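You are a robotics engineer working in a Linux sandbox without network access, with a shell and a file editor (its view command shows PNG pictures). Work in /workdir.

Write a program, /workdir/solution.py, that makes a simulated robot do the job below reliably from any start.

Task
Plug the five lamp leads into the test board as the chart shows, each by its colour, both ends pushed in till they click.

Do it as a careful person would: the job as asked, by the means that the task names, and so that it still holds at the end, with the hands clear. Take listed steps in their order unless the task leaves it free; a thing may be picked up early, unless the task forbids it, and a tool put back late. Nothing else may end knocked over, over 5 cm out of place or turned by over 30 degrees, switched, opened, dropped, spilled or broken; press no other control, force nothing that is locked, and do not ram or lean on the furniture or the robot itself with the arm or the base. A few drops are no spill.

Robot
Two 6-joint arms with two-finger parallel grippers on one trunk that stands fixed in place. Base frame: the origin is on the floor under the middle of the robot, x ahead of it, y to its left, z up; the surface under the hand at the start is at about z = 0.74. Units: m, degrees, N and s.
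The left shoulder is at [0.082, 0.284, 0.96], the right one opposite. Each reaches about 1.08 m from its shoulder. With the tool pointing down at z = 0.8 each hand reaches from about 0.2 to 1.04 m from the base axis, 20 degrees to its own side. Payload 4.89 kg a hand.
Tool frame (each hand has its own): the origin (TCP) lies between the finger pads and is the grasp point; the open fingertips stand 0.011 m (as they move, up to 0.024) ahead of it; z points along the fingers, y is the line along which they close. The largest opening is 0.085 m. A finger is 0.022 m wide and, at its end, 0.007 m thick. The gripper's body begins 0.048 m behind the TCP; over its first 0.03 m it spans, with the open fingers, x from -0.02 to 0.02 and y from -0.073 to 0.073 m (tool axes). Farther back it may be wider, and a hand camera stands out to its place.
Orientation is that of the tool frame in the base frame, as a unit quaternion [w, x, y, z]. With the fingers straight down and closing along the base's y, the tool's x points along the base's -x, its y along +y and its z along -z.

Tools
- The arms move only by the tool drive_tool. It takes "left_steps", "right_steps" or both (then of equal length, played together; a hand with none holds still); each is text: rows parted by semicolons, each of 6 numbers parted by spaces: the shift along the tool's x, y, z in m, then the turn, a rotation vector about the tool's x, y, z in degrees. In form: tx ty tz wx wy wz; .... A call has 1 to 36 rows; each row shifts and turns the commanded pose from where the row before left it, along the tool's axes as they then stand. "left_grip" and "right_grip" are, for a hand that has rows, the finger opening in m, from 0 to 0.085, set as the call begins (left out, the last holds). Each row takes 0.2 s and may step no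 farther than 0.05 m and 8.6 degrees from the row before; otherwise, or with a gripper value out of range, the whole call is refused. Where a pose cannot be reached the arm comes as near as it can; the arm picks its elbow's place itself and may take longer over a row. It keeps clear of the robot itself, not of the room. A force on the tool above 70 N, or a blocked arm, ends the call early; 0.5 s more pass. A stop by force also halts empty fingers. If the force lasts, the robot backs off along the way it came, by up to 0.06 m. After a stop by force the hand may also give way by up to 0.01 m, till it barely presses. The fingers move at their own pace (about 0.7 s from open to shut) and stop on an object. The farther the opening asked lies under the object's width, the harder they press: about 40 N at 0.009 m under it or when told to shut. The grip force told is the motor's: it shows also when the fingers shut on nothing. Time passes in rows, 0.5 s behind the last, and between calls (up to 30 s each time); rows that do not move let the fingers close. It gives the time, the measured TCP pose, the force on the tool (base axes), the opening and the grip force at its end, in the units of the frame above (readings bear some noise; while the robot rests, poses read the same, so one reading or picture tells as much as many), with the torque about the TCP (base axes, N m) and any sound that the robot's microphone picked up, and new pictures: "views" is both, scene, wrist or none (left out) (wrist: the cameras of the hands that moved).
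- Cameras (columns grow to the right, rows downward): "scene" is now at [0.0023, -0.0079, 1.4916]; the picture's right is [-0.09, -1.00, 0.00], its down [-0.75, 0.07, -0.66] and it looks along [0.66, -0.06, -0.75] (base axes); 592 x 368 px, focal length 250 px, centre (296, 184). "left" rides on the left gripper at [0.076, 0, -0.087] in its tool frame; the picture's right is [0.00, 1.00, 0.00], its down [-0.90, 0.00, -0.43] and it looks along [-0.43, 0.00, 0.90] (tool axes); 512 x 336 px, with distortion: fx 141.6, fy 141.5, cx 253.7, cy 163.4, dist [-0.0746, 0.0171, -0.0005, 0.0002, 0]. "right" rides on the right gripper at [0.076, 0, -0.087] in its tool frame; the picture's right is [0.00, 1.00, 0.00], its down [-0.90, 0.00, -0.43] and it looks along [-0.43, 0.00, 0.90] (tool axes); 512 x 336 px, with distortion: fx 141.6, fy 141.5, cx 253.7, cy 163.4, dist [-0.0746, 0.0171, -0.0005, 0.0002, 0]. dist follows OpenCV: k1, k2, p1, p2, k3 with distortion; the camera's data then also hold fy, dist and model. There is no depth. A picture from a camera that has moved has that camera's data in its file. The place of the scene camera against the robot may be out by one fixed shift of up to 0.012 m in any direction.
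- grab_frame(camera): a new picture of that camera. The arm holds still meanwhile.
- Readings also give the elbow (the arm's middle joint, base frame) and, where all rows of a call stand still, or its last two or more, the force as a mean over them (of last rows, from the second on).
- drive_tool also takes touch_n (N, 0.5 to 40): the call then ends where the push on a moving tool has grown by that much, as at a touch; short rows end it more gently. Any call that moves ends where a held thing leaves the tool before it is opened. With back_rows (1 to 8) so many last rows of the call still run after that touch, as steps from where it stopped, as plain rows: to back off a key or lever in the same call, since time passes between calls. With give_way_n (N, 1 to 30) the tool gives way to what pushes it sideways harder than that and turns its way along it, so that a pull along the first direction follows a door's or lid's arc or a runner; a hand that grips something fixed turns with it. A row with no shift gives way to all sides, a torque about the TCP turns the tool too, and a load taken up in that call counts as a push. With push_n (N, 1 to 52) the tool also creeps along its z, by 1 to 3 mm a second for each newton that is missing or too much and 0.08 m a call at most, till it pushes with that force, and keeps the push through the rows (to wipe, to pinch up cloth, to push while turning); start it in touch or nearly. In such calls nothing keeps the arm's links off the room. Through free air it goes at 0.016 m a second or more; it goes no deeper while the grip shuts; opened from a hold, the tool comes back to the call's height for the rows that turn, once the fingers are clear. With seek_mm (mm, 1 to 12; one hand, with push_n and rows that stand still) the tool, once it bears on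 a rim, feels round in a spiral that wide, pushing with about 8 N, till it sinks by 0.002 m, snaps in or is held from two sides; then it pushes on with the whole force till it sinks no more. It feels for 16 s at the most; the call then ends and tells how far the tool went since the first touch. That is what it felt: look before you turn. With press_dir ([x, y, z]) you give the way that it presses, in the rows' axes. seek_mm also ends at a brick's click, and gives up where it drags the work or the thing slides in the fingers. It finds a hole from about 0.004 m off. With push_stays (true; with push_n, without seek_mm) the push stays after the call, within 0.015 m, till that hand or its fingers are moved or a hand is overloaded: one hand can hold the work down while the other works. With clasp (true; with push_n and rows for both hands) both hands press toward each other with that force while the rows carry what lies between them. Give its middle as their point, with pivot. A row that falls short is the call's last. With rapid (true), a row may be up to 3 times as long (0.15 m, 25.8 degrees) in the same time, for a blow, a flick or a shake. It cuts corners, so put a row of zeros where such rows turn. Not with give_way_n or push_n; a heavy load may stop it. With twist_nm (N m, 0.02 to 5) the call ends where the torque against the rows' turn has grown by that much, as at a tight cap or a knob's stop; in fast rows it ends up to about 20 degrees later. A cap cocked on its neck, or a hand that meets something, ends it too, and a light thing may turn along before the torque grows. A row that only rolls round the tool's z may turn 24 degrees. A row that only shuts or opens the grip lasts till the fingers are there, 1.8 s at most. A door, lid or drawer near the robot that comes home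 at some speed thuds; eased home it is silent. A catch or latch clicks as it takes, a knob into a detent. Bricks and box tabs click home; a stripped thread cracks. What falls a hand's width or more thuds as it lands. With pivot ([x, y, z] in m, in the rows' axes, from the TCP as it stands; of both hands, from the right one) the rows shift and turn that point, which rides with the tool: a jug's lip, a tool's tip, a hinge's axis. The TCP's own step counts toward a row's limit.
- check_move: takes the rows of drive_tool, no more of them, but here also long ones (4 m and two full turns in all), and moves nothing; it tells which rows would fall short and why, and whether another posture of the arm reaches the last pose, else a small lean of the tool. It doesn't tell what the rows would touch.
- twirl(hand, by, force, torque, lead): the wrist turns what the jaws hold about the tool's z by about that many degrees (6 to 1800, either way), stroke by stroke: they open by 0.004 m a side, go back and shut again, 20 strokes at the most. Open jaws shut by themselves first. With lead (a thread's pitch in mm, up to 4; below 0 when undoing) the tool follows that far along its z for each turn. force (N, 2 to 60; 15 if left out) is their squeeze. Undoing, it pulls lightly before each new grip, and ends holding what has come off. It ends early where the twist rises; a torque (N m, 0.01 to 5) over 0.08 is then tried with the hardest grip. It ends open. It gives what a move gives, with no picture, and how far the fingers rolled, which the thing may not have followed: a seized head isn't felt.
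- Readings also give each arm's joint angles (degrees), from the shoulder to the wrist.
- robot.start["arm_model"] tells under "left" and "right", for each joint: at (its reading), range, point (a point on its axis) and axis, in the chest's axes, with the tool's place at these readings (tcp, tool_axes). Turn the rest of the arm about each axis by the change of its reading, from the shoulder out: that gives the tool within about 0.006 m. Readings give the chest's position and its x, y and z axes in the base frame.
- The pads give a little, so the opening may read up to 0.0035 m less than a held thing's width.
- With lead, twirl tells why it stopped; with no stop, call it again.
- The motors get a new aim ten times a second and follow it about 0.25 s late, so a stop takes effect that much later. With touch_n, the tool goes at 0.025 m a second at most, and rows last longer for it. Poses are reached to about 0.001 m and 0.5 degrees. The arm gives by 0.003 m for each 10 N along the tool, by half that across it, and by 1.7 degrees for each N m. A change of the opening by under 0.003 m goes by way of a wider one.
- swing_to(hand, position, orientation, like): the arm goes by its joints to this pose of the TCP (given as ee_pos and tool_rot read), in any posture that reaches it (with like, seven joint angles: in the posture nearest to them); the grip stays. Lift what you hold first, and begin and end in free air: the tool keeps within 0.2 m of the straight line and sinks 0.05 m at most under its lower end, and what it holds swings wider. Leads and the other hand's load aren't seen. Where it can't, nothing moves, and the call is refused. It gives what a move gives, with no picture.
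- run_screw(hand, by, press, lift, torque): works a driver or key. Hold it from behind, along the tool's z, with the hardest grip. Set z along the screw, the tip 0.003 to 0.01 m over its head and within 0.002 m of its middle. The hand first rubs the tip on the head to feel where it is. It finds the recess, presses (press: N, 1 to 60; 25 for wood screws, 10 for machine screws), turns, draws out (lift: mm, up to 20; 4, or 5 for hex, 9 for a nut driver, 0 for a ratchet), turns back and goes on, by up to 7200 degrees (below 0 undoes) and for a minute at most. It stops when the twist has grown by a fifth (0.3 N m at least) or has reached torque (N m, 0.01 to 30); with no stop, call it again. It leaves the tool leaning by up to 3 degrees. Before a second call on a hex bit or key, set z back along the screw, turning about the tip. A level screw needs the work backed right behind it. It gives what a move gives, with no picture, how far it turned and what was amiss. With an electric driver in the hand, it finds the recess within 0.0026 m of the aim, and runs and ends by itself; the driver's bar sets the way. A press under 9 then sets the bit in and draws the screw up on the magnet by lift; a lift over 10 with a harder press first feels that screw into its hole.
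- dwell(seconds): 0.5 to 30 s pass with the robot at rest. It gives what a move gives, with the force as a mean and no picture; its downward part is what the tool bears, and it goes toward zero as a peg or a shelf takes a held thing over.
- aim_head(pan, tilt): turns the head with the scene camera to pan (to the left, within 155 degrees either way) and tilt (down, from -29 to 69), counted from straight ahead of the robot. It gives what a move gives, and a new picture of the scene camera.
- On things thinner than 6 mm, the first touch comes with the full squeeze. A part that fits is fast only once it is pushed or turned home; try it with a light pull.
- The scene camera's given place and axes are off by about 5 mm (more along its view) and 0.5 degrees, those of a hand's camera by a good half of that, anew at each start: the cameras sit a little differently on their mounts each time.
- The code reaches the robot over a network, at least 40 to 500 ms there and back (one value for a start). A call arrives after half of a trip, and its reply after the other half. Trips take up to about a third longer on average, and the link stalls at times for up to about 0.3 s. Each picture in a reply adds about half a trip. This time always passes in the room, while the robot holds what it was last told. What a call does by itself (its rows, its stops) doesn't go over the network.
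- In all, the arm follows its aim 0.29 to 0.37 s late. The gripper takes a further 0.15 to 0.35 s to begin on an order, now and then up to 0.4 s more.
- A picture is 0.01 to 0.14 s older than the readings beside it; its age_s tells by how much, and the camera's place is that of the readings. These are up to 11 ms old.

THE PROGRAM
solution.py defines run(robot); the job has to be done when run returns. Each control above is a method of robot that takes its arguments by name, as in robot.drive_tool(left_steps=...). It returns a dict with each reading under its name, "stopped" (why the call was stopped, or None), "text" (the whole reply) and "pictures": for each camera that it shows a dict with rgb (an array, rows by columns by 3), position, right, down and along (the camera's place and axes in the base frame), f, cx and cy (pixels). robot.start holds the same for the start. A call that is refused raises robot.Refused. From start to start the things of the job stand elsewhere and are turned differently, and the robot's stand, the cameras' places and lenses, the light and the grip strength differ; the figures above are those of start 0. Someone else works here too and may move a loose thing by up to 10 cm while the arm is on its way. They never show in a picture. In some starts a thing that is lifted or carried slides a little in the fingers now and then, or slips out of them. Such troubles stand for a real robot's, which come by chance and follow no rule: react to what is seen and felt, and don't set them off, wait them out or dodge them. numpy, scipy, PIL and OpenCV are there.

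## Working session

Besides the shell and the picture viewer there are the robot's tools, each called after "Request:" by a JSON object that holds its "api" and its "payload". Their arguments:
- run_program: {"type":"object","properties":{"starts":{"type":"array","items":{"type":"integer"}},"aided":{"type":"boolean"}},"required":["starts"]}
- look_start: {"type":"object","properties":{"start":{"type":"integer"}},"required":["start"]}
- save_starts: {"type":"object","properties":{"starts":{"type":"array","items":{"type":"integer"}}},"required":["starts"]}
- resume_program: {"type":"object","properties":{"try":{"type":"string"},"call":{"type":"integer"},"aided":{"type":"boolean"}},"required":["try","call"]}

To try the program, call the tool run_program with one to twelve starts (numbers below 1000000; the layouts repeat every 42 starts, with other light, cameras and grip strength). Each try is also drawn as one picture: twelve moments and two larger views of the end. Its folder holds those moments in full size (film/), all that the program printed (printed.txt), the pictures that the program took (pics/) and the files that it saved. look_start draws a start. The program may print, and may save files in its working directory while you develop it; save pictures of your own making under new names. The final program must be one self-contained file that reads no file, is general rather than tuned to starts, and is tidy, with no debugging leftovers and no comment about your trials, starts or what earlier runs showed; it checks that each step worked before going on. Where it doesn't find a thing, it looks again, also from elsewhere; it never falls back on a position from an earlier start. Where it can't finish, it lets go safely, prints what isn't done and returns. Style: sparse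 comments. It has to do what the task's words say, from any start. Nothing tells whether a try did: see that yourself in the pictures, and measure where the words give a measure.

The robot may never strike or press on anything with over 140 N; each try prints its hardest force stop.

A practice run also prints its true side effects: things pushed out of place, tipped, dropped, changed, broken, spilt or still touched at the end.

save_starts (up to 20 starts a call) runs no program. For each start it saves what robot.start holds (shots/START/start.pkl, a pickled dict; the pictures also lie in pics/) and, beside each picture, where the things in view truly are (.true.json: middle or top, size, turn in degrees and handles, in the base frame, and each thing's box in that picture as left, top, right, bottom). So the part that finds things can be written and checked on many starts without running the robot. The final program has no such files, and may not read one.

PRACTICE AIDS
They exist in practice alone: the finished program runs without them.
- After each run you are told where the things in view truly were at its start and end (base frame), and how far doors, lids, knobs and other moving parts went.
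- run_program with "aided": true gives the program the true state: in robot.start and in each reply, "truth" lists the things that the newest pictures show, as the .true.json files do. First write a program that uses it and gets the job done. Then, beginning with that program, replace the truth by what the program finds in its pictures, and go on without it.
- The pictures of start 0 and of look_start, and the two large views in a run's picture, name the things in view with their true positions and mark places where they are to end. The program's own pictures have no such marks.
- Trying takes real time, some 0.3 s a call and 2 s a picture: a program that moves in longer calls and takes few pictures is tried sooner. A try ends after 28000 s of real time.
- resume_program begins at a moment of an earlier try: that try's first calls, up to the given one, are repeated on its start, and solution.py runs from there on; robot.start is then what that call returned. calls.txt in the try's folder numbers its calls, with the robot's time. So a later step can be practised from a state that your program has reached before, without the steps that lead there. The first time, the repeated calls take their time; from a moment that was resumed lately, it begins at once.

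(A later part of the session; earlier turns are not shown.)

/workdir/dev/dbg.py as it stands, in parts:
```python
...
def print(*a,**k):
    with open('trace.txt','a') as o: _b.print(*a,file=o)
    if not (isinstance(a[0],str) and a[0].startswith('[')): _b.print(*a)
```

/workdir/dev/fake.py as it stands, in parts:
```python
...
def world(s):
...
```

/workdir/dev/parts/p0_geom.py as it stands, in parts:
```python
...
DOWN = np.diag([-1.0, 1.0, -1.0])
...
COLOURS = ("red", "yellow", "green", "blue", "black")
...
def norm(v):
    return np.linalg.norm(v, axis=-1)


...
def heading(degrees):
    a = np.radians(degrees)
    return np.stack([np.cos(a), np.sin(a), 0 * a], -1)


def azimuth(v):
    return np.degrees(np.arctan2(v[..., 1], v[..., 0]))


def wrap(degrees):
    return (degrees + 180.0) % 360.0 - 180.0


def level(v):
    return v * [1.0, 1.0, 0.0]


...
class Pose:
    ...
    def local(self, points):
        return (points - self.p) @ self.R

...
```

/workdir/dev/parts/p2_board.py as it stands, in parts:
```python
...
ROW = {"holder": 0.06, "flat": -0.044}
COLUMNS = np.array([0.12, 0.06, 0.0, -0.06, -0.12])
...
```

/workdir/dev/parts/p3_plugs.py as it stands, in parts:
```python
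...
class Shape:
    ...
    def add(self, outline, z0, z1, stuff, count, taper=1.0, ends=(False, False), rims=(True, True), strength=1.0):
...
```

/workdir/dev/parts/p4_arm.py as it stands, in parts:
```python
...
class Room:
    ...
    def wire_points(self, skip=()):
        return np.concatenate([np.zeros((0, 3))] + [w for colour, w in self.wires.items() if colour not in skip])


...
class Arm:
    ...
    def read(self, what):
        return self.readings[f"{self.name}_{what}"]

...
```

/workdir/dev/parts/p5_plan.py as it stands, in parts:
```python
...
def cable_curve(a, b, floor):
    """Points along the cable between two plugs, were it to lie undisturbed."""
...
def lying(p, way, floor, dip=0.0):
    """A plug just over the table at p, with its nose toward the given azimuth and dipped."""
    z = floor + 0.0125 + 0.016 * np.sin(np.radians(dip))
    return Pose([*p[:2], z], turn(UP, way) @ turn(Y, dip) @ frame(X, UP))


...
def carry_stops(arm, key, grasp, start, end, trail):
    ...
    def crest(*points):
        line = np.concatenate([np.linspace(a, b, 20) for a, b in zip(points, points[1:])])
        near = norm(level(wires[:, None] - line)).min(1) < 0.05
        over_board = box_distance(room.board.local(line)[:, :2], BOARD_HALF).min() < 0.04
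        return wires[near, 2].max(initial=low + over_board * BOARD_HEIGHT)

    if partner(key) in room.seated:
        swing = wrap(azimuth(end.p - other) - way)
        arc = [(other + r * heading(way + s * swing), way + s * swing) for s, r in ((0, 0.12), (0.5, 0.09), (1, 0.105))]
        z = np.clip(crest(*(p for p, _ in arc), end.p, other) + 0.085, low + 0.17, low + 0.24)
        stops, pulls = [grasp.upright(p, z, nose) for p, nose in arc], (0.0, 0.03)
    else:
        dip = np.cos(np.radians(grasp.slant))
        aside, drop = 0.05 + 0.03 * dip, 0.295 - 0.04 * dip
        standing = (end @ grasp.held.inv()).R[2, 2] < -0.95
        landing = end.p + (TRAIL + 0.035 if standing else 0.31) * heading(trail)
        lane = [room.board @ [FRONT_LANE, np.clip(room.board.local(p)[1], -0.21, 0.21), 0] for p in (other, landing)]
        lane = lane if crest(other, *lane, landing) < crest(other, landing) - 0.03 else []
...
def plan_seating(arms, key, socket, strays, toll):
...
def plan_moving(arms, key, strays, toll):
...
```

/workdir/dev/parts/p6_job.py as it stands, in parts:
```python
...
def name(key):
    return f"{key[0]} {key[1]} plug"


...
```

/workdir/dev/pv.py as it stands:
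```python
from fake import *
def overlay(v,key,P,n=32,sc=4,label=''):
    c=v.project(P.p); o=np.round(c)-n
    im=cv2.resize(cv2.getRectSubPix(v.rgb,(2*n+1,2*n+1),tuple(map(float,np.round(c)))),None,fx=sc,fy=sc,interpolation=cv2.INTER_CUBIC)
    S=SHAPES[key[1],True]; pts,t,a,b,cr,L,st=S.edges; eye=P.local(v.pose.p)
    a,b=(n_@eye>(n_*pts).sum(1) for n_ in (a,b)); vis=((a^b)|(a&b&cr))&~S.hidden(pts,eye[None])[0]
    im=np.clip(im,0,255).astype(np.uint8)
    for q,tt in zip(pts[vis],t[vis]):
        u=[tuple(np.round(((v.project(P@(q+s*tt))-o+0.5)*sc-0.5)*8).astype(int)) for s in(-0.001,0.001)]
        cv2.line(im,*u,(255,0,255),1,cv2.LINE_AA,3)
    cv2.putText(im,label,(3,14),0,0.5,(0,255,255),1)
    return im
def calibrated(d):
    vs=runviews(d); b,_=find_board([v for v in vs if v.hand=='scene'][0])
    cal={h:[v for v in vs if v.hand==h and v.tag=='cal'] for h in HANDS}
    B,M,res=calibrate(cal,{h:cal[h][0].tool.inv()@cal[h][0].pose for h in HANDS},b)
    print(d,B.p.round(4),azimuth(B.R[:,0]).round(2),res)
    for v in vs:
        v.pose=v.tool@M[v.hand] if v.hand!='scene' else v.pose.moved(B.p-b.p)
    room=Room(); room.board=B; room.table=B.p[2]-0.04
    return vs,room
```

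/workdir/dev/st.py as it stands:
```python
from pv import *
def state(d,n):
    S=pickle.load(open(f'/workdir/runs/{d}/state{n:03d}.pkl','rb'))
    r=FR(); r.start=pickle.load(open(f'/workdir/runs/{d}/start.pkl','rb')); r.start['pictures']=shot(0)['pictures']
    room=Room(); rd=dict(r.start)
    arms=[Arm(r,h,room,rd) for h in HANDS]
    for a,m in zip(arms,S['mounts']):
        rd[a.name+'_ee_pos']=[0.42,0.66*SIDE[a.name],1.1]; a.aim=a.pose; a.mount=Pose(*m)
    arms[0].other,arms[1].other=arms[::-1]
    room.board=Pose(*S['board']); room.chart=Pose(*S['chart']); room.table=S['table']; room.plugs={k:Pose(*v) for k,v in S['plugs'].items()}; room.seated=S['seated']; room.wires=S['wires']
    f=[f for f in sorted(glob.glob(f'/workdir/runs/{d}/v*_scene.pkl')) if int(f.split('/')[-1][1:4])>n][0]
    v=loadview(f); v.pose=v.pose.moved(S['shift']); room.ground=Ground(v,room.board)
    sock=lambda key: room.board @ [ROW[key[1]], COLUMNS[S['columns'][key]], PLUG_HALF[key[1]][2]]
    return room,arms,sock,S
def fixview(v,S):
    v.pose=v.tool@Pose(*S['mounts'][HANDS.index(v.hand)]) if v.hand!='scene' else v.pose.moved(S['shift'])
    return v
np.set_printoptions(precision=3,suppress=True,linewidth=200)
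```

```bash
cd /workdir/dev; python - <<'E'
def sub(f,a,b):
    s=open(f).read(); assert s.count(a)==1,(f,a,s.count(a)); open(f,'w').write(s.replace(a,b))
sub('parts/p5_plan.py','''        arc = [(other + r * heading(way + s * swing), way + s * swing) for s, r in ((0, 0.12), (0.5, 0.09), (1, 0.105))]
''','''        beyond = wrap(azimuth(grasp.camera * end.R[:, 0]) - way - swing)
        arc = [(other + r * heading(way + s * swing), way + s * (swing + beyond)) for s, r in ((0, 0.12), (0.5, 0.09), (1, 0.105))]
''')
E
cat > t22.py <<'E'
from st import *
COL={'red':(0,2),'yellow':(1,0),'green':(2,1),'blue':(3,4),'black':(4,3)}
class G:
    def __init__(s,room): s.room=room
    def clutter(s,p):
        l=s.room.board.local(p); w=s.room.wire_points(); w=w[w[:,2]<0.76]
        d=norm(level(p[...,None,:]-w)).min(-1) if len(w) else 1
        return 3*np.clip(1-np.minimum(l[...,0]+0.23,0.47-l[...,1])/0.06,0,1)+0.25*np.exp(-(d/0.025)**2)
for s in eval(sys.argv[1]):
    room,arms,T=world(s); arms=list(arms.values()); room.ground=G(room); out=[]
    for c in COLOURS:
        if (c,'flat') in room.plugs and (c,'holder') in room.plugs: room.wires[c]=cable_curve(room.plugs[c,'flat'],room.plugs[c,'holder'],0.74)
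    sock=lambda key: room.board @ [ROW[key[1]], COLUMNS[COL[key[0]][key[1]=='flat']], 0.012]
    for c in ('blue','black','green','yellow','red'):
        f,h=(c,'flat'),(c,'holder')
        if f not in room.plugs or h not in room.plugs: out.append(c+' unseen'); continue
        t=time.time(); no=np.zeros((0,3)); toll=lambda a,g:0
        p=plan_seating(arms,f,sock(f),no,toll)
        if not p:
            m=plan_moving(arms,f,no,toll) or plan_moving(arms,h,no,toll); r='move_'+m.key[1] if m else 'NONE'; trail=100*np.sign(sock(f)[1]-room.board.p[1]+0.01)
        else: r='%s%d/%d'%(p.arm.name[0],p.trail,len(p.legs)); trail=p.trail
        room.plugs[f]=Pose(sock(f),room.board.R@DOWN); room.seated.add(f); room.plugs[h]=lying(sock(f)+0.2*heading(trail+15),trail+25,0.74,20); room.wires[c]=cable_curve(room.plugs[f],room.plugs[h],0.74)
        q=plan_seating(arms,h,sock(h),no,toll)
        r+=' '+('%s%d c%d'%(q.arm.name[0],azimuth(-q.end.R[:,2]),q.grasp.camera) if q else 'NOH')
        room.plugs[h]=q.seat if q else Pose(sock(h),DOWN); room.seated.add(h); room.wires[c]=cable_curve(room.plugs[f],room.plugs[h],0.74)
        out.append('%s %s %.0fs'%(c[:3],r,time.time()-t))
    print(s,room.board.p[:2].round(2),' | '.join(out),flush=True)
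E
(python t22.py "range(0,42,2)" > a0.txt 2>&1 &) ; python t22.py "range(1,42,2)" > a1.txt 2>&1; sleep 20; sort -n a0.txt a1.txt
```

```text
0 [ 0.64 -0.02] blu r-100/6 r-45 c1 2s | bla l-110/8 r-45 c1 2s | gre l80/6 l45 c1 2s | yel l90/6 l45 c1 2s | red r110/8 l45 c1 2s
1 [ 0.78 -0.08] blu r-100/6 r-75 c1 1s | bla l-110/8 r-75 c1 2s | gre l100/6 l75 c1 2s | yel l100/6 l75 c1 2s | red r110/8 l75 c1 2s
2 [ 0.73 -0.03] blu r-100/6 r-60 c1 1s | bla l-110/8 r-60 c1 2s | gre l90/6 l59 c1 2s | yel l90/6 l59 c1 2s | red r-110/6 l59 c-1 3s
3 [0.64 0.02] blu r-80/6 r-45 c1 1s | bla l-110/8 r-45 c1 2s | gre l100/6 l45 c1 2s | yel l100/6 l45 c1 2s | red r110/8 l45 c1 2s
4 [ 0.63 -0.08] blu r-100/6 r-45 c1 2s | bla l-110/8 r-45 c1 2s | gre l100/6 l45 c1 2s | yel l100/6 l45 c1 3s | red r110/8 l45 c1 3s
5 [0.79 0.04] blu r-100/6 r-75 c1 1s | bla l-110/8 r-75 c1 2s | gre l100/6 l75 c1 2s | yel NONE l75 c1 2s | red r-110/6 l75 c-1 2s
6 [ 0.67 -0.03] blu r-100/6 r-45 c1 2s | bla l-110/8 r-45 c1 2s | gre l100/6 l59 c1 2s | yel move_flat l45 c1 2s | red move_flat l45 c1 3s
7 [0.73 0.02] blu r-100/6 r-60 c1 1s | bla l-110/8 r-60 c1 2s | gre l100/6 l59 c1 2s | yel l100/6 l75 c1 2s | red r110/8 l59 c1 2s
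8 [0.74 0.07] blu r-100/6 r-60 c1 1s | bla l-110/8 r-60 c1 2s | gre l100/6 l59 c1 2s | yel l100/6 l59 c1 2s | red r110/8 l59 c1 2s
9 [ 0.71 -0.13] blu r-100/6 r-60 c1 1s | bla move_flat r-60 c1 2s | gre l100/6 l75 c1 2s | yel l100/6 l75 c1 2s | red r-110/6 r120 c-1 2s
10 [ 0.57 -0.08] blu r-100/6 r-60 c1 1s | bla l-110/8 r-45 c1 2s | gre l100/6 l45 c1 2s | yel l100/6 l45 c1 2s | red r-110/6 l120 c-1 2s
11 [ 0.72 -0.12] blu r-90/6 r-60 c1 1s | bla l-110/8 r-60 c1 2s | gre l90/6 l75 c1 2s | yel move_flat l75 c1 2s | red r-110/6 r120 c-1 2s
12 [0.79 0.02] blu r-80/6 r-75 c1 1s | bla l-110/8 r-75 c1 2s | gre l100/6 l75 c1 2s | yel NONE l75 c1 2s | red r110/8 l75 c1 2s
13 [0.62 0.02] blu r-100/6 r-45 c1 2s | bla l-110/8 r-45 c1 2s | gre l100/6 l30 c1 2s | yel l100/6 l45 c1 2s | red r110/8 l45 c1 2s
14 [0.58 0.02] blu l-100/6 r-29 c1 2s | bla l-110/8 r-45 c1 2s | gre l100/6 l30 c1 2s | yel r100/6 l45 c1 2s | red move_flat l45 c1 3s
15 [ 0.72 -0.08] blu r-100/6 r-60 c1 1s | bla l-110/8 r-60 c1 2s | gre l100/6 l75 c1 2s | yel l100/6 l59 c1 2s | red r110/8 l59 c1 2s
16 [ 0.69 -0.09] blu r-100/6 r-45 c1 2s | bla l-110/8 r-44 c1 2s | gre l90/6 l59 c1 2s | yel l90/6 l59 c1 2s | red r110/8 l59 c1 2s
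17 [0.64 0.  ] blu r-90/6 r-45 c1 2s | bla l-110/8 r-45 c1 2s | gre l100/6 l45 c1 2s | yel l100/6 l45 c1 2s | red r110/8 l45 c1 2s
18 [0.68 0.02] blu r-100/6 r-45 c1 1s | bla l-110/8 r-45 c1 2s | gre l100/6 l59 c1 2s | yel l100/6 l45 c1 2s | red r110/8 l45 c1 2s
19 [0.67 0.03] blu move_flat r-45 c1 2s | bla l-110/8 r-45 c1 2s | gre l90/6 l45 c1 2s | yel l90/6 l45 c1 2s | red r-110/6 l59 c-1 2s
20 [0.67 0.02] blu r-100/6 r-45 c1 2s | bla l-110/8 r-45 c1 2s | gre l100/6 l59 c1 2s | yel l90/6 l45 c1 2s | red r110/8 l45 c1 2s
21 [0.67 0.03] blu r-100/6 r-45 c1 2s | bla l-110/8 r-45 c1 2s | gre l100/6 l45 c1 2s | yel move_flat l45 c1 3s | red r110/8 l45 c1 3s
22 [ 0.58 -0.08] blu r-100/6 r-45 c1 2s | bla l-110/8 r-45 c1 2s | gre l100/6 l45 c1 2s | yel l100/6 l45 c1 2s | red r110/8 l45 c1 2s
23 [0.63 0.02] blu move_flat r-45 c1 2s | bla l-110/8 r-45 c1 2s | gre l100/6 l45 c1 2s | yel l100/6 l45 c1 2s | red r110/8 l45 c1 2s
24 [0.67 0.08] blu r-100/6 r-45 c1 2s | bla l-110/8 r-45 c1 2s | gre l100/6 l45 c1 2s | yel move_flat l45 c1 2s | red r110/8 l59 c1 2s
25 [ 0.62 -0.13] blu r-100/6 r-45 c1 1s | bla l-110/8 r-60 c1 2s | gre l80/6 l59 c1 2s | yel l90/6 l45 c1 2s | red r-110/6 r-30 c1 3s
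26 [ 0.63 -0.09] blu r-100/6 r-45 c1 2s | bla l-110/8 r-45 c1 2s | gre l100/6 l45 c1 2s | yel l100/6 l45 c1 3s | red r110/8 l45 c1 3s
27 [0.57 0.02] blu r-100/6 r-29 c1 2s | bla l-110/8 r-45 c1 2s | gre l100/6 l30 c1 2s | yel l100/6 l45 c1 3s | red r110/8 l45 c1 3s
28 [ 0.68 -0.08] blu move_flat r-45 c1 2s | bla l-110/8 r-45 c1 2s | gre l100/6 l59 c1 2s | yel l100/6 l59 c1 2s | red r110/8 l59 c1 3s
29 [ 0.58 -0.08] blu r-100/6 r-45 c1 2s | bla l-110/8 r-45 c1 2s | gre l100/6 l45 c1 2s | yel move_holder l30 c1 4s | red r110/8 l45 c1 4s
30 [0.69 0.07] blu r-100/6 r-60 c1 2s | bla l-110/8 r-45 c1 2s | gre l100/6 l59 c1 2s | yel l100/6 l45 c1 2s | red r-110/6 l59 c-1 3s
31 [0.67 0.02] blu r-100/6 r-60 c1 2s | bla l-110/8 r-60 c1 2s | gre l100/6 l45 c1 2s | yel l100/6 l45 c1 2s | red r110/8 l45 c1 2s
32 [0.63 0.02] blu l-100/6 r-45 c1 3s | bla l-110/8 r-45 c1 2s | gre l90/6 l45 c1 3s | yel r90/6 l45 c1 3s | red r110/8 l45 c1 2s
33 [0.79 0.01] blu r-80/6 r-75 c1 1s | bla l-110/8 r-75 c1 2s | gre l100/6 l75 c1 2s | yel l100/6 l75 c1 2s | red r110/8 l75 c1 2s
34 [ 0.61 -0.09] blu r-100/6 r-45 c1 2s | bla l-110/8 r-45 c1 2s | gre l100/6 l45 c1 2s | yel l100/6 l45 c1 2s | red r110/8 l45 c1 3s
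35 [0.68 0.03] blu r-100/6 r-45 c1 2s | bla l-110/8 r-45 c1 2s | gre l110/6 l59 c1 3s | yel l100/6 l45 c1 2s | red r110/8 l45 c1 3s
36 [ 0.72 -0.07] blu r-100/6 r-60 c1 2s | bla l-110/8 r-60 c1 2s | gre l100/6 l74 c1 3s | yel l90/6 l59 c1 2s | red r-110/6 l120 c-1 2s
37 [0.76 0.02] blu r-110/6 r-75 c1 2s | bla l-110/8 r-60 c1 2s | gre l100/6 l75 c1 3s | yel move_flat l75 c1 3s | red r110/8 l75 c1 2s
38 [ 0.74 -0.03] blu r-100/6 r-60 c1 1s | bla l-110/8 r-60 c1 2s | gre l100/6 l75 c1 3s | yel l100/6 l75 c1 3s | red r110/8 l59 c1 2s
39 [ 0.57 -0.03] blu move_flat r-45 c1 3s | bla l-110/8 r-45 c1 2s | gre l100/6 l30 c1 2s | yel l100/6 l30 c1 3s | red r-110/6 r-15 c1 3s
40 [0.57 0.08] blu r-90/6 r-45 c1 2s | bla move_holder r-45 c1 2s | gre l80/6 l45 c1 2s | yel l90/6 l45 c1 2s | red r-110/6 l59 c-1 2s
41 [0.67 0.03] blu r-100/6 r-45 c1 2s | bla move_flat r-45 c1 2s | gre l100/6 l45 c1 2s | yel move_flat l45 c1 2s | red r110/8 l45 c1 2s
```

```bash
cd /workdir/dev; ls; wc -l parts/*.py rec.py dbg.py; cat mk.sh; ls ../runs | tail -20
```

```text
008_start0.pk
008_start12.pk
a.txt
a0.txt
a1.txt
base.py
cam.py
dbg.py
e1.py
e2.py
e3.py
e4.py
e5.py
e6.py
e7.py
fake.py
kin0.py
lib.py
m.png
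m1.py
m2.png
m2.py
m3.py
m4.py
mk.sh
mont.py
parts
pv.py
rec.py
show.py
st.py
stats.py
sv.py
t1.py
t10.py
t11.py
t12.py
t13.py
t14.py
t15.py
t16.py
t17.py
t18.py
t19.py
t2.py
t20.py
t21.py
t22.py
t3.py
t4.py
t5.py
t6.py
t7.py
t8.py
t9.py
tl.py
vv.py
why.py
x0.py
  115 parts/p0_geom.py
  140 parts/p1_robot.py
  185 parts/p2_board.py
  212 parts/p3_plugs.py
  255 parts/p4_arm.py
  258 parts/p5_plan.py
  484 parts/p6_job.py
   22 rec.py
   40 dbg.py
 1711 total
cd /workdir/dev; cat parts/p*.py rec.py dbg.py > ../solution.py; python -c "import ast;ast.parse(open('/workdir/solution.py').read())"
005_start0
006_start0
007_start0
008_start0
008_start12
008_start14
009_start0
010_start20
011_start20
012_start20
013_start20
014_start0
014_start14
014_start39
014_start5
```

```bash
cd /workdir/dev; cat parts/p0_geom.py parts/p1_robot.py
```

```text
"""Plugs the five lamp leads into the test board as the chart shows."""
import collections
import itertools

import cv2
import numpy as np
from scipy import ndimage as ndi
from scipy.optimize import least_squares, linear_sum_assignment
from scipy.spatial.transform import Rotation

X, Y, UP = np.eye(3)
DOWN = np.diag([-1.0, 1.0, -1.0])
HANDS = ("left", "right")
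SIDE = {"left": 1.0, "right": -1.0}
COLOURS = ("red", "yellow", "green", "blue", "black")


# ---------------------------------------------------------------- geometry

def norm(v):
    return np.linalg.norm(v, axis=-1)


def unit(v):
    return v / np.maximum(norm(v), 1e-12)[..., None]


def turn(axis, degrees):
    return Rotation.from_rotvec(np.multiply.outer(np.radians(degrees), unit(np.asarray(axis, float)))).as_matrix()


def exp_rot(w):
    return Rotation.from_rotvec(w).as_matrix()


def log_rot(R):
    return Rotation.from_matrix(R).as_rotvec()


def frame(z, x):
    """Axes with the given z and with x as near as possible to the given x."""
    z = unit(np.asarray(z, float))
    x = unit(x - z * np.sum(x * z, -1)[..., None])
    return np.stack([x, np.cross(z, x), z + 0 * x], -1)


def heading(degrees):
    a = np.radians(degrees)
    return np.stack([np.cos(a), np.sin(a), 0 * a], -1)


def azimuth(v):
    return np.degrees(np.arctan2(v[..., 1], v[..., 0]))


def wrap(degrees):
    return (degrees + 180.0) % 360.0 - 180.0


def level(v):
    return v * [1.0, 1.0, 0.0]


def grid(*axes):
    return np.stack(np.meshgrid(*axes, indexing="ij"), -1).reshape(-1, len(axes))


class Pose:
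    def __init__(self, p, R):
        self.p, self.R = np.asarray(p, float), np.asarray(R, float)

    def __matmul__(self, other):
        if isinstance(other, Pose):
            return Pose(self.p + self.R @ other.p, self.R @ other.R)
        return np.asarray(other, float) @ self.R.T + self.p

    def inv(self):
        return Pose(-self.R.T @ self.p, self.R.T)

    def local(self, points):
        return (points - self.p) @ self.R

    def moved(self, shift):
        return Pose(self.p + shift, self.R)

    def nudged(self, v):
        return self @ Pose(v[:3], exp_rot(v[3:6]))

    def toward(self, other, share):
        return Pose(self.p + share * (other.p - self.p), self.R @ exp_rot(share * log_rot(self.R.T @ other.R)))

    def gap(self, other):
        return norm(other.p - self.p), np.degrees(norm(log_rot(self.R.T @ other.R)))


def box_distance(points, half):
    d = np.abs(points) - half
    return norm(np.maximum(d, 0)) + np.minimum(d.max(-1), 0)


def climb(score, seeds, spread, rounds, climbers=16, tries=256, shrink=0.78):
    """Annealed random search from the best seeds, dropping the weaker climbers on the way: best point and score."""
    rng = np.random.default_rng(0)
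    points, values = seeds, np.concatenate([score(seeds[i:i + 1000]) for i in range(0, len(seeds), 1000)])
    for i in range(rounds):
        order = np.argsort(-values)[:max(1, climbers >> max(0, i - 2))]
        steps = rng.normal(size=(len(order), max(12, tries // len(order)), len(spread)))
        steps *= rng.uniform(0.2, 1.2, steps.shape[:2] + (1,)) * (rng.random(steps.shape) < 0.7)
        steps[:, 0] = 0
        new = points[order, None] + steps * spread * shrink ** i
        scores = score(new.reshape(-1, len(spread))).reshape(len(order), -1)
        points, values = new[np.arange(len(order)), scores.argmax(1)], scores.max(1)
    return points[values.argmax()], values.max()


# ---------------------------------------------------------------- the robot's body

FINGER_HALF = 0.011
CAMERA_AT = np.array([0.076, 0.0, -0.087])
CAMERA_TILT = 25.5


def finger_reach(gap):
    return 0.0246 - 1.85 * gap ** 2 + 0.02 * min(gap, 0.085 - gap)


def hand_boxes(gap):
    """Boxes (low corner, high corner) in the tool frame that enclose the hand."""
    g, tip = gap / 2, finger_reach(gap)
    boxes = [((-0.02, -0.036, -0.10), (0.02, 0.036, -0.049)),
             ((-0.055, -0.018, -0.12), (-0.03, 0.018, -0.082)),
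             ((0.062, -0.018, -0.113), (0.093, 0.018, -0.092)),
             ((0.062, -0.018, -0.095), (0.084, 0.018, -0.081))]
    for x, y0, y1, z0, z1 in ((FINGER_HALF, g, g + 0.0075, tip - 0.038, tip),
                              (FINGER_HALF, g, g + 0.014, tip - 0.044, tip - 0.007),
                              (0.014, g - 0.001, g + 0.034, tip - 0.06, tip - 0.043),
                              (0.019, min(g, 0.012 + g / 3), 0.05 + g * 0.6, tip - 0.08, tip - 0.06),
                              (0.02, min(g, 0.012), 0.064 + g * 0.22, -0.08, tip - 0.08)):
        boxes += [((-x, y0, z0), (x, y1, z1)), ((-x, -y1, z0), (x, -y0, z1))]
    return np.array(boxes)


def box_corners(low, high):
    return grid(*zip(low, high))


class Kinematics:
    """Closed-form inverse kinematics of one arm, with its wrist the way round it starts."""

    def __init__(self, model, chest, side):
        points, axes = np.array(model["point"]) + chest, np.array(model["axis"])
        self.side, self.base, across = side, points[0], axes[1]
        self.upper = norm(np.cross(points[3] - points[1], across))
        self.fore = norm(np.cross(points[4] - points[3], across))
        self.offset = (points[5] - points[0]) @ across
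        self.link = (points[6] - points[5]) @ axes[5] * side
        self.hand = norm(np.array(model["tcp"]) + chest - points[5] - axes[5] * side * self.link)
        self.limits = np.array(model["range"])[[0, 1, 3, 4, 5, 6]]

    def solve(self, p, R):
        """Joint angles, how far they are from their limits, and balls (centres, radii) round the links."""
        z = R[..., 2]
        wrist = p - self.hand * z
        r = wrist - self.base
        swing = azimuth(r) - np.degrees(np.arcsin(np.clip(self.offset / norm(level(r)), -1, 1)))
        ahead = heading(swing)
        across = np.cross(UP, ahead)
        link = unit(np.cross(z, across))
        a, b = np.sum((r - self.link * link) * ahead, -1), (r - self.link * link)[..., 2]
        bend = np.arccos(np.clip((a * a + b * b - self.upper ** 2 - self.fore ** 2) / (2 * self.upper * self.fore), -1, 1))
        lean = np.arctan2(a, b) - np.arctan2(self.fore * np.sin(bend), self.upper + self.fore * np.cos(bend))
        pitch = np.degrees(lean + bend - np.arctan2(np.sum(link * ahead, -1), link[..., 2])) + 90
        middle = self.limits[3].mean()
        yaw = np.degrees(np.arccos(np.clip(-self.side * np.sum(z * across, -1), -1, 1)))
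        roll = self.side * np.degrees(np.arctan2(-np.sum(R[..., 1] * link, -1), -np.sum(R[..., 0] * link, -1)))
        joints = np.stack([-self.side * swing, np.degrees(lean), np.degrees(bend), wrap(pitch - middle) + middle, yaw, roll], -1)
        room = np.minimum(joints - self.limits[:, 0], self.limits[:, 1] - joints).min(-1)
        room = np.minimum(room, np.minimum(np.degrees(bend) - 14, np.minimum(yaw, 180 - yaw) - 22))
        elbow = self.base + self.upper * (np.sin(lean)[..., None] * ahead + np.cos(lean)[..., None] * UP)
        knee = wrist - self.link * link
        end = knee - self.offset * across
        balls = [(p - d * z, 0.041) for d in (0.13, 0.155, 0.18, 0.21)]
        balls += [(wrist, 0.047), (wrist - 0.022 * z, 0.044), (wrist - 0.05 * link, 0.043), (knee, 0.047),
                  (knee - 0.022 * link, 0.044), ((knee + end) / 2, 0.043), (end, 0.047), (end - 0.02 * self.side * -across, 0.044)]
        balls += [(end + s * (elbow - end), 0.045) for s in (0.15, 0.3, 0.5, 0.75)] + [(elbow, 0.065)]
        return joints, room, np.stack([c for c, _ in balls], -2), np.array([radius for _, radius in balls])

    def forward(self, joints):
        swing, lean, bend, pitch, yaw, roll = np.radians(joints)
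        ahead = heading(-self.side * np.degrees(swing))
        across = np.cross(UP, ahead)
        along = lambda angle: np.sin(angle) * ahead + np.cos(angle) * UP
        link = along(lean + bend - pitch + np.pi / 2)
        wrist = self.base + self.upper * along(lean) + self.fore * along(lean + bend) + self.offset * across + self.link * link
        z = np.sin(yaw) * np.cross(across, link) - self.side * np.cos(yaw) * across
        return Pose(wrist + self.hand * z, frame(z, self.side * np.sin(roll) * np.cross(z, link) - np.cos(roll) * link))

    def sweep(self, start, goal, straight=False):
        """Poses between two poses with all joints turning evenly, or only turned so and set on the straight line."""
        a, b = self.solve(*stack([start, goal]))[0]
        n = int(np.ceil(max(np.abs(b - a).max() / 7.5, start.gap(goal)[0] / 0.036, start.gap(goal)[1] / 7, 1)))
        poses = [self.forward(a + (b - a) * i / n) for i in range(1, n)] + [goal]
        return [Pose(p, pose.R) for p, pose in zip(np.linspace(start.p, goal.p, n + 1)[1:], poses)] if straight else poses


def camera_pose(picture):
    axes = np.array([picture["right"], picture["down"], picture["along"]], float).T
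    return Pose(picture["position"], Rotation.from_matrix(axes).as_matrix())


class View:
    """A picture with its camera."""

    def __init__(self, picture, pose, tool=None, gap=None):
        self.rgb, self.pose = np.asarray(picture["rgb"], np.float32), pose
        self.f = np.array([picture["f"], picture.get("fy", picture["f"])], float)
        self.c = np.array([picture["cx"], picture["cy"]], float) - 0.5
        self.dist = np.array(picture.get("dist", np.zeros(5)), float)
        self.tool, self.gap = tool, gap
        self.free = np.ones(self.rgb.shape[:2], np.float32)
        if tool is not None:
            self.mask_hand()

    def mask_hand(self):
        boxes = hand_boxes(self.gap)
        for low, high in [boxes[0], ((-0.04, -0.04, -0.2), (0.03, 0.04, -0.095)), *boxes[4:]]:
            points = grid(*(np.linspace(a, b, 4) for a, b in zip(low, high)))
            hull = cv2.convexHull(np.clip(self.project(self.tool @ points), -2000, 2000).astype(np.float32))
            cv2.fillConvexPoly(self.free, np.round(hull * 8).astype(np.int32), 0.0, shift=3)

    def project(self, points, pose=None):
        q = (pose or self.pose).local(points)
        xy = q[..., :2] / np.maximum(q[..., 2:], 1e-3)
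        x, y = xy[..., 0], xy[..., 1]
        r = np.minimum(x * x + y * y, 6.0)
        k1, k2, p1, p2, k3 = self.dist
        g = 1 + r * (k1 + r * (k2 + r * k3))
        bent = np.stack([x * g + 2 * p1 * x * y + p2 * (r + 2 * x * x), y * g + p1 * (r + 2 * y * y) + 2 * p2 * x * y], -1)
        return bent * self.f + self.c

    def rays(self, pixels):
        K = np.array([[self.f[0], 0, self.c[0]], [0, self.f[1], self.c[1]], [0, 0, 1]])
        xy = cv2.undistortPointsIter(np.asarray(pixels, float).reshape(-1, 1, 2), K, self.dist, None, None, (3, 30, 1e-8))[:, 0]
        return unit(np.c_[xy, np.ones(len(xy))] @ self.pose.R.T)

    def hits(self, pixels, z):
        rays = self.rays(pixels)
        return self.pose.p + rays * (z - self.pose.p[2]) / np.minimum(rays[:, 2:], -1e-3)

    def sample(self, image, points, smooth=cv2.INTER_LINEAR):
        """The image at where a 2-D array of points in the room is seen."""
        uv = self.project(points).astype(np.float32)
        return cv2.remap(image, uv[..., 0], uv[..., 1], smooth, borderValue=0)
```

```bash
cd /workdir/dev; cat parts/p4_arm.py
```

```text
# ---------------------------------------------------------------- the room and the arms

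class Setback(Exception):
    """A step that did not work out; looking again and choosing anew may mend it."""


class Room:
    """What the arms have to keep clear of."""

    def __init__(self):
        self.board = self.chart = self.ground = None
        self.table = TABLE_Z
        self.plugs = {}
        self.seated = set()
        self.wires = {}

    def boxes(self, skip=(), plugs=True):
        """Pose, half size and margin of each obstacle."""
        out = [(Pose([0.04, 0, 0.4], np.eye(3)), (0.14, 0.55, 0.40), 0.02), (Pose([-0.02, 0, 1.2], np.eye(3)), (0.09, 0.09, 0.4), 0.02)]
        if self.board is not None:
            out.append((self.board.moved(-UP * BOARD_HEIGHT / 2), (*BOARD_HALF, BOARD_HEIGHT / 2), 0.001))
            out.append((self.board.moved(-UP * BOARD_HEIGHT), (0.012, BOARD_HALF[1] + 0.022, 0.006), 0.001))
            out.append((self.board @ Pose([0.58, 0, 0], np.eye(3)), (0.3, 1.0, 0.12), 0.0))
            out.append((self.board @ Pose([0.73, 0, 0], np.eye(3)), (0.3, 1.0, 1.0), 0.0))
        if self.chart is not None:
            out.append((self.chart @ Pose([CHART_SIZE[0] / 2, 0, -0.05], np.eye(3)), (*CHART_SIZE / 2, 0.05), 0.008))
        return out + [(pose.moved(-0.003 * pose.R[:, 2]), PLUG_HALF[key[1]] + [0, 0, 0.003], 0.001)
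                      for key, pose in self.plugs.items() if plugs and key not in skip]

    def distance(self, points, skip=(), reach=0.1, plugs=True):
        """How far each of several clusters of points is from the obstacles, point by point; true up to reach."""
        out = points[..., 2] - self.table
        middle = points.mean(1)
        size = norm(points - middle[:, None]).max(1, initial=0)
        for pose, half, margin in self.boxes(skip, plugs):
            near = box_distance(pose.local(middle), half) < size + reach
            out[near] = np.minimum(out[near], box_distance(pose.local(points[near]), half) - margin)
        return out

    def wire_points(self, skip=()):
        return np.concatenate([np.zeros((0, 3))] + [w for colour, w in self.wires.items() if colour not in skip])


def hand_points(gap):
    """Points on the hand's outside, each with the margin that it needs."""
    points, margins = [], []
    for k, (low, high) in enumerate(hand_boxes(gap)):
        finger = 4 <= k < 8
        counts = np.ceil((high - low) / (0.011 if finger else 0.019)).astype(int) + 1
        index = grid(*map(np.arange, counts))
        index = index[((index == 0) | (index == counts - 1)).any(1)]
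        points.append(low + index / (counts - 1) * (high - low))
        margins.append(np.full(len(index), 0.0 if finger else 0.003))
    return np.concatenate(points), np.concatenate(margins)


def stack(poses):
    return np.array([pose.p for pose in poses]), np.array([pose.R for pose in poses])


def subdivide(start, poses, step, spin):
    out = []
    for pose in poses:
        distance, angle = start.gap(pose)
        n = max(1, int(np.ceil(distance / step)), int(np.ceil(angle / spin)))
        out += [start.toward(pose, (i + 1) / n) for i in range(n)]
        start = pose
    return out


LOOK_TURNS = np.array([turn(UP, yaw) @ turn(heading(way), tilt) @ DOWN for yaw in range(-150, 151, 30)
                       for way, tilt in [(0, 0)] + [(w, t) for t in (15, 30, 45) for w in range(0, 360, 45)]])
SIGHT = turn(Y, 10 - CAMERA_TILT) @ UP


class Arm:
    def __init__(self, robot, name, room, readings):
        self.robot, self.name, self.room, self.readings = robot, name, room, readings
        self.kinematics = Kinematics(robot.start["arm_model"][name], np.array(robot.start["chest position"]), SIDE[name])
        self.aim = self.pose
        self.mount = self.pose.inv() @ camera_pose(robot.start["pictures"][name])
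        self.home = Pose([0.42, 0.66 * SIDE[name], TABLE_Z + 0.36], DOWN)
        self.other = None

    def read(self, what):
        return self.readings[f"{self.name}_{what}"]

    @property
    def pose(self):
        w, x, y, z = self.read("tool_rot")
        return Pose(self.read("ee_pos"), Rotation.from_quat([x, y, z, w]).as_matrix())

    @property
    def gap(self):
        return self.read("finger_gap")

    @property
    def joints(self):
        return np.array(self.read("joint angles"))[[0, 1, 3, 4, 5, 6]]

    def check(self, p, R, gap, skip=()):
        """For many poses: the joint angles, their distance from the limits, and the clearance from the room."""
        joints, room, centres, radii = self.kinematics.solve(p, R)
        clear = np.full(len(p), -1.0)
        ok = np.flatnonzero(room > 0)
        clear[ok] = (self.room.distance(centres[ok], skip) - radii - 0.008).min(1)
        _, _, others, sizes = self.kinematics_of_other()
        apart = norm(centres[ok][:, :, None] - others) - radii[:, None] - sizes - 0.04
        clear[ok] = np.minimum(clear[ok], apart.min((1, 2)))
        ok = np.flatnonzero(clear > -0.02)
        points, margins = hand_points(gap)
        points = points @ R[ok].transpose(0, 2, 1) + p[ok][:, None]
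        clear[ok] = np.minimum(clear[ok], (self.room.distance(points, skip, 0.03) - margins).min(1))
        return joints, room, clear

    def kinematics_of_other(self):
        pose = self.other.pose
        joints, room, centres, radii = self.other.kinematics.solve(pose.p, pose.R)
        return joints, room, np.r_[centres, [pose @ [0, 0, -0.06]]], np.r_[radii, 0.1]

    def wire_distance(self, p, R, gap, wires):
        """For many poses, how far each of the wire points is from the hand."""
        local = (wires - p[:, None]) @ R
        out = np.minimum(box_distance(local - [0, 0, -0.2], (0.03, 0.03, 0.1)) - 0.01, 1.0)
        near = norm(local - [0, 0, -0.05]) < 0.16
        for low, high in hand_boxes(gap):
            out[near] = np.minimum(out[near], box_distance(local[near] - (low + high) / 2, (high - low) / 2))
        return out

    def passable(self, start, poses, gap, margin=0.0, skip=(), wires=None):
        """Whether the straight ways through the poses can be followed; the margin is eased at both ends."""
        p, R = stack([start] + subdivide(start, poses, 0.015, 8))
        joints, room, clear = self.check(p, R, gap, skip)
        if room[1:].min() < min(2, room[0] - 0.5) or np.abs(np.diff(joints, axis=0)).max() > 35:
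            return False
        gone, left = norm(p - p[0]), norm(p - p[-1])
        needed = lambda d, wanted: np.minimum(wanted, np.minimum(d[0] - 0.0005 + 0.15 * gone, max(d[-1], 0) - 0.0005 + 0.15 * left))
        if (clear < needed(clear, margin)).any():
            return False
        if wires is not None and len(wires):
            apart = self.wire_distance(p, R, gap, wires).min(1)
            return not (apart < needed(apart, 0.02) - 0.004).any()
        return True

    def climbs(self, pose, z):
        """Ways from a pose up to the height z: straight, drawing back, or righting the hand."""
        if pose.p[2] > z - 0.01:
            return [[]]
        lift = lambda p, R: Pose([*p[:2], max(z, p[2])], R)
        along, tilt = pose.R[:, 2], np.degrees(np.arccos(np.clip(-pose.R[2, 2], -1, 1)))
        upright = turn(np.cross(along, -UP), tilt) @ pose.R
        back = pose.moved(-0.06 * along)
        return [[lift(pose.p, pose.R)], [back, lift(back.p, pose.R)], [lift(pose.p, upright)], [back, lift(back.p, upright)],
                [lift(pose.p - 0.1 * unit(level(pose.p - self.kinematics.base)), upright)]]

    def route(self, goal, gap, start=None, skip=(), floor=0.0):
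        """Poses that lead to the goal through free air, crossing no lower than floor, or None."""
        start = start or self.aim
        heights = [floor] + [z for z in self.room.table + np.array([0.12, 0.2, 0.3, 0.38]) if z > floor + 0.02]
        for wires in (self.room.wire_points(), None):
            free = lambda a, poses: not poses or self.passable(a, poses, gap, 0.015, skip, wires)
            for z in heights if wires is not None else heights[::-1]:
                ups, downs = ([[pose] + way for way in self.climbs(pose, z) if free(pose, way)][:2] for pose in (start, goal))
                for up, down in itertools.product(ups, downs):
                    for across in ([down[-1]], self.kinematics.sweep(up[-1], down[-1])):
                        if free(up[-1], across):
                            return up[1:] + across + down[-2::-1]
        return None

    def drive(self, poses, grip=None, step=0.04, spin=8.0, rest=1, **options):
        """Goes straight through the poses and returns the last reply."""
        path = subdivide(self.aim, poses, step, spin)
        path += [path[-1] if path else self.aim] * rest
        if grip is not None:
            options[self.name + "_grip"] = float(np.clip(grip, 0.0, 0.085))
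        second_tries = 2
        while path:
            part, path = path[:36], path[36:]
            rows = [a.inv() @ b for a, b in zip([self.aim] + part, part)]
            options[self.name + "_steps"] = "; ".join(" ".join(f"{v:.6f}" for v in (*row.p, *np.degrees(log_rot(row.R)))) for row in rows)
            reply = self.robot.drive_tool(**options)
            self.readings.update(reply)
            self.aim = part[-1]
            distance, angle = self.aim.gap(self.pose)
            if reply["stopped"] or distance > 0.012 or angle > 4:
                self.aim = self.pose
                if reply["stopped"] or distance > 0.04 or angle > 12 or not second_tries:
                    return dict(reply, stopped=reply["stopped"] or "fell short")
                path = subdivide(self.aim, part[-1:], step, spin) + part[-1:] + path
                second_tries -= 1
        return reply

    def call(self, rows, **options):
        """A call in which the tool finds its own way."""
        reply = self.robot.drive_tool(**{self.name + "_steps": rows}, **options)
        self.readings.update(reply)
        self.aim = self.pose
        return reply

    def go(self, poses, **options):
        stopped = self.drive(poses, **options)["stopped"]
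        if stopped:
            raise Setback(f"the {self.name} arm was stopped: {stopped}")

    def approach(self, goal, offset, **options):
        """Goes to the goal by way of a nearby stop, where the arm's miss is measured and then allowed for."""
        self.go([goal.moved(offset)], step=0.015, rest=2, **options)
        miss = self.aim.p - self.pose.p
        self.go([goal.moved(miss * (norm(miss) > 0.0012))], step=0.006, rest=2, **options)

    def travel(self, goal, grip=None, **options):
        way = self.route(goal, max(self.gap, grip or 0), **options)
        if way is None:
            raise Setback(f"no free way for the {self.name} arm")
        self.go(way, grip=grip, rest=2)

    def look(self):
        return View(self.robot.grab_frame(camera=self.name)["pictures"][self.name], self.pose @ self.mount, self.pose, self.gap)

    def viewpoints(self, target, distance):
        """Reachable poses with the target in the clear part of the picture: places, turns, lines of sight, joints."""
        sight = LOOK_TURNS @ SIGHT
        p = target - distance * sight - LOOK_TURNS @ CAMERA_AT
        joints, room, clear = self.check(p, LOOK_TURNS, 0.085)
        ok = (room > 6) & (clear > 0.015)
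        ok &= self.room.distance(target - np.linspace(0.015, distance, 16)[:, None] * sight[:, None], plugs=False).min(1) > 0.002
        wires = self.room.wire_points()
        if len(wires):
            ok[ok] = self.wire_distance(p[ok], LOOK_TURNS[ok], 0.085, wires).min(1) > 0.02
        return p[ok], LOOK_TURNS[ok], sight[ok], joints[ok]

    def look_at(self, target, distance, wanted, apart=()):
        """A picture of the target along about the wanted line, and from another side than the views in apart; or None."""
        for more in (0.0, 0.04, 0.09):
            p, R, sight, joints = self.viewpoints(target, distance + more)
            angle = lambda line: np.degrees(np.arccos(np.clip(sight @ unit(line), -1, 1)))
            cost = angle(wanted) + 0.12 * np.abs(joints - self.joints).max(1) + 0.05 * np.abs(joints[:, 5])
            for view in apart:
                cost += 4 * np.maximum(38 - angle(target - view.pose.p), 0)
            for i in np.argsort(cost)[:4]:
                way = self.route(Pose(p[i], R[i]), 0.085) if cost[i] < 75 + 500 * more else None
                if way:
                    self.go(way, grip=0.085, rest=2)
                    return self.look()
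        return None

    @property
    def parked(self):
        return self.aim.gap(self.home)[0] < 0.01

    def park(self, grip=None):
        if not self.parked:
            self.travel(self.home, grip)
```

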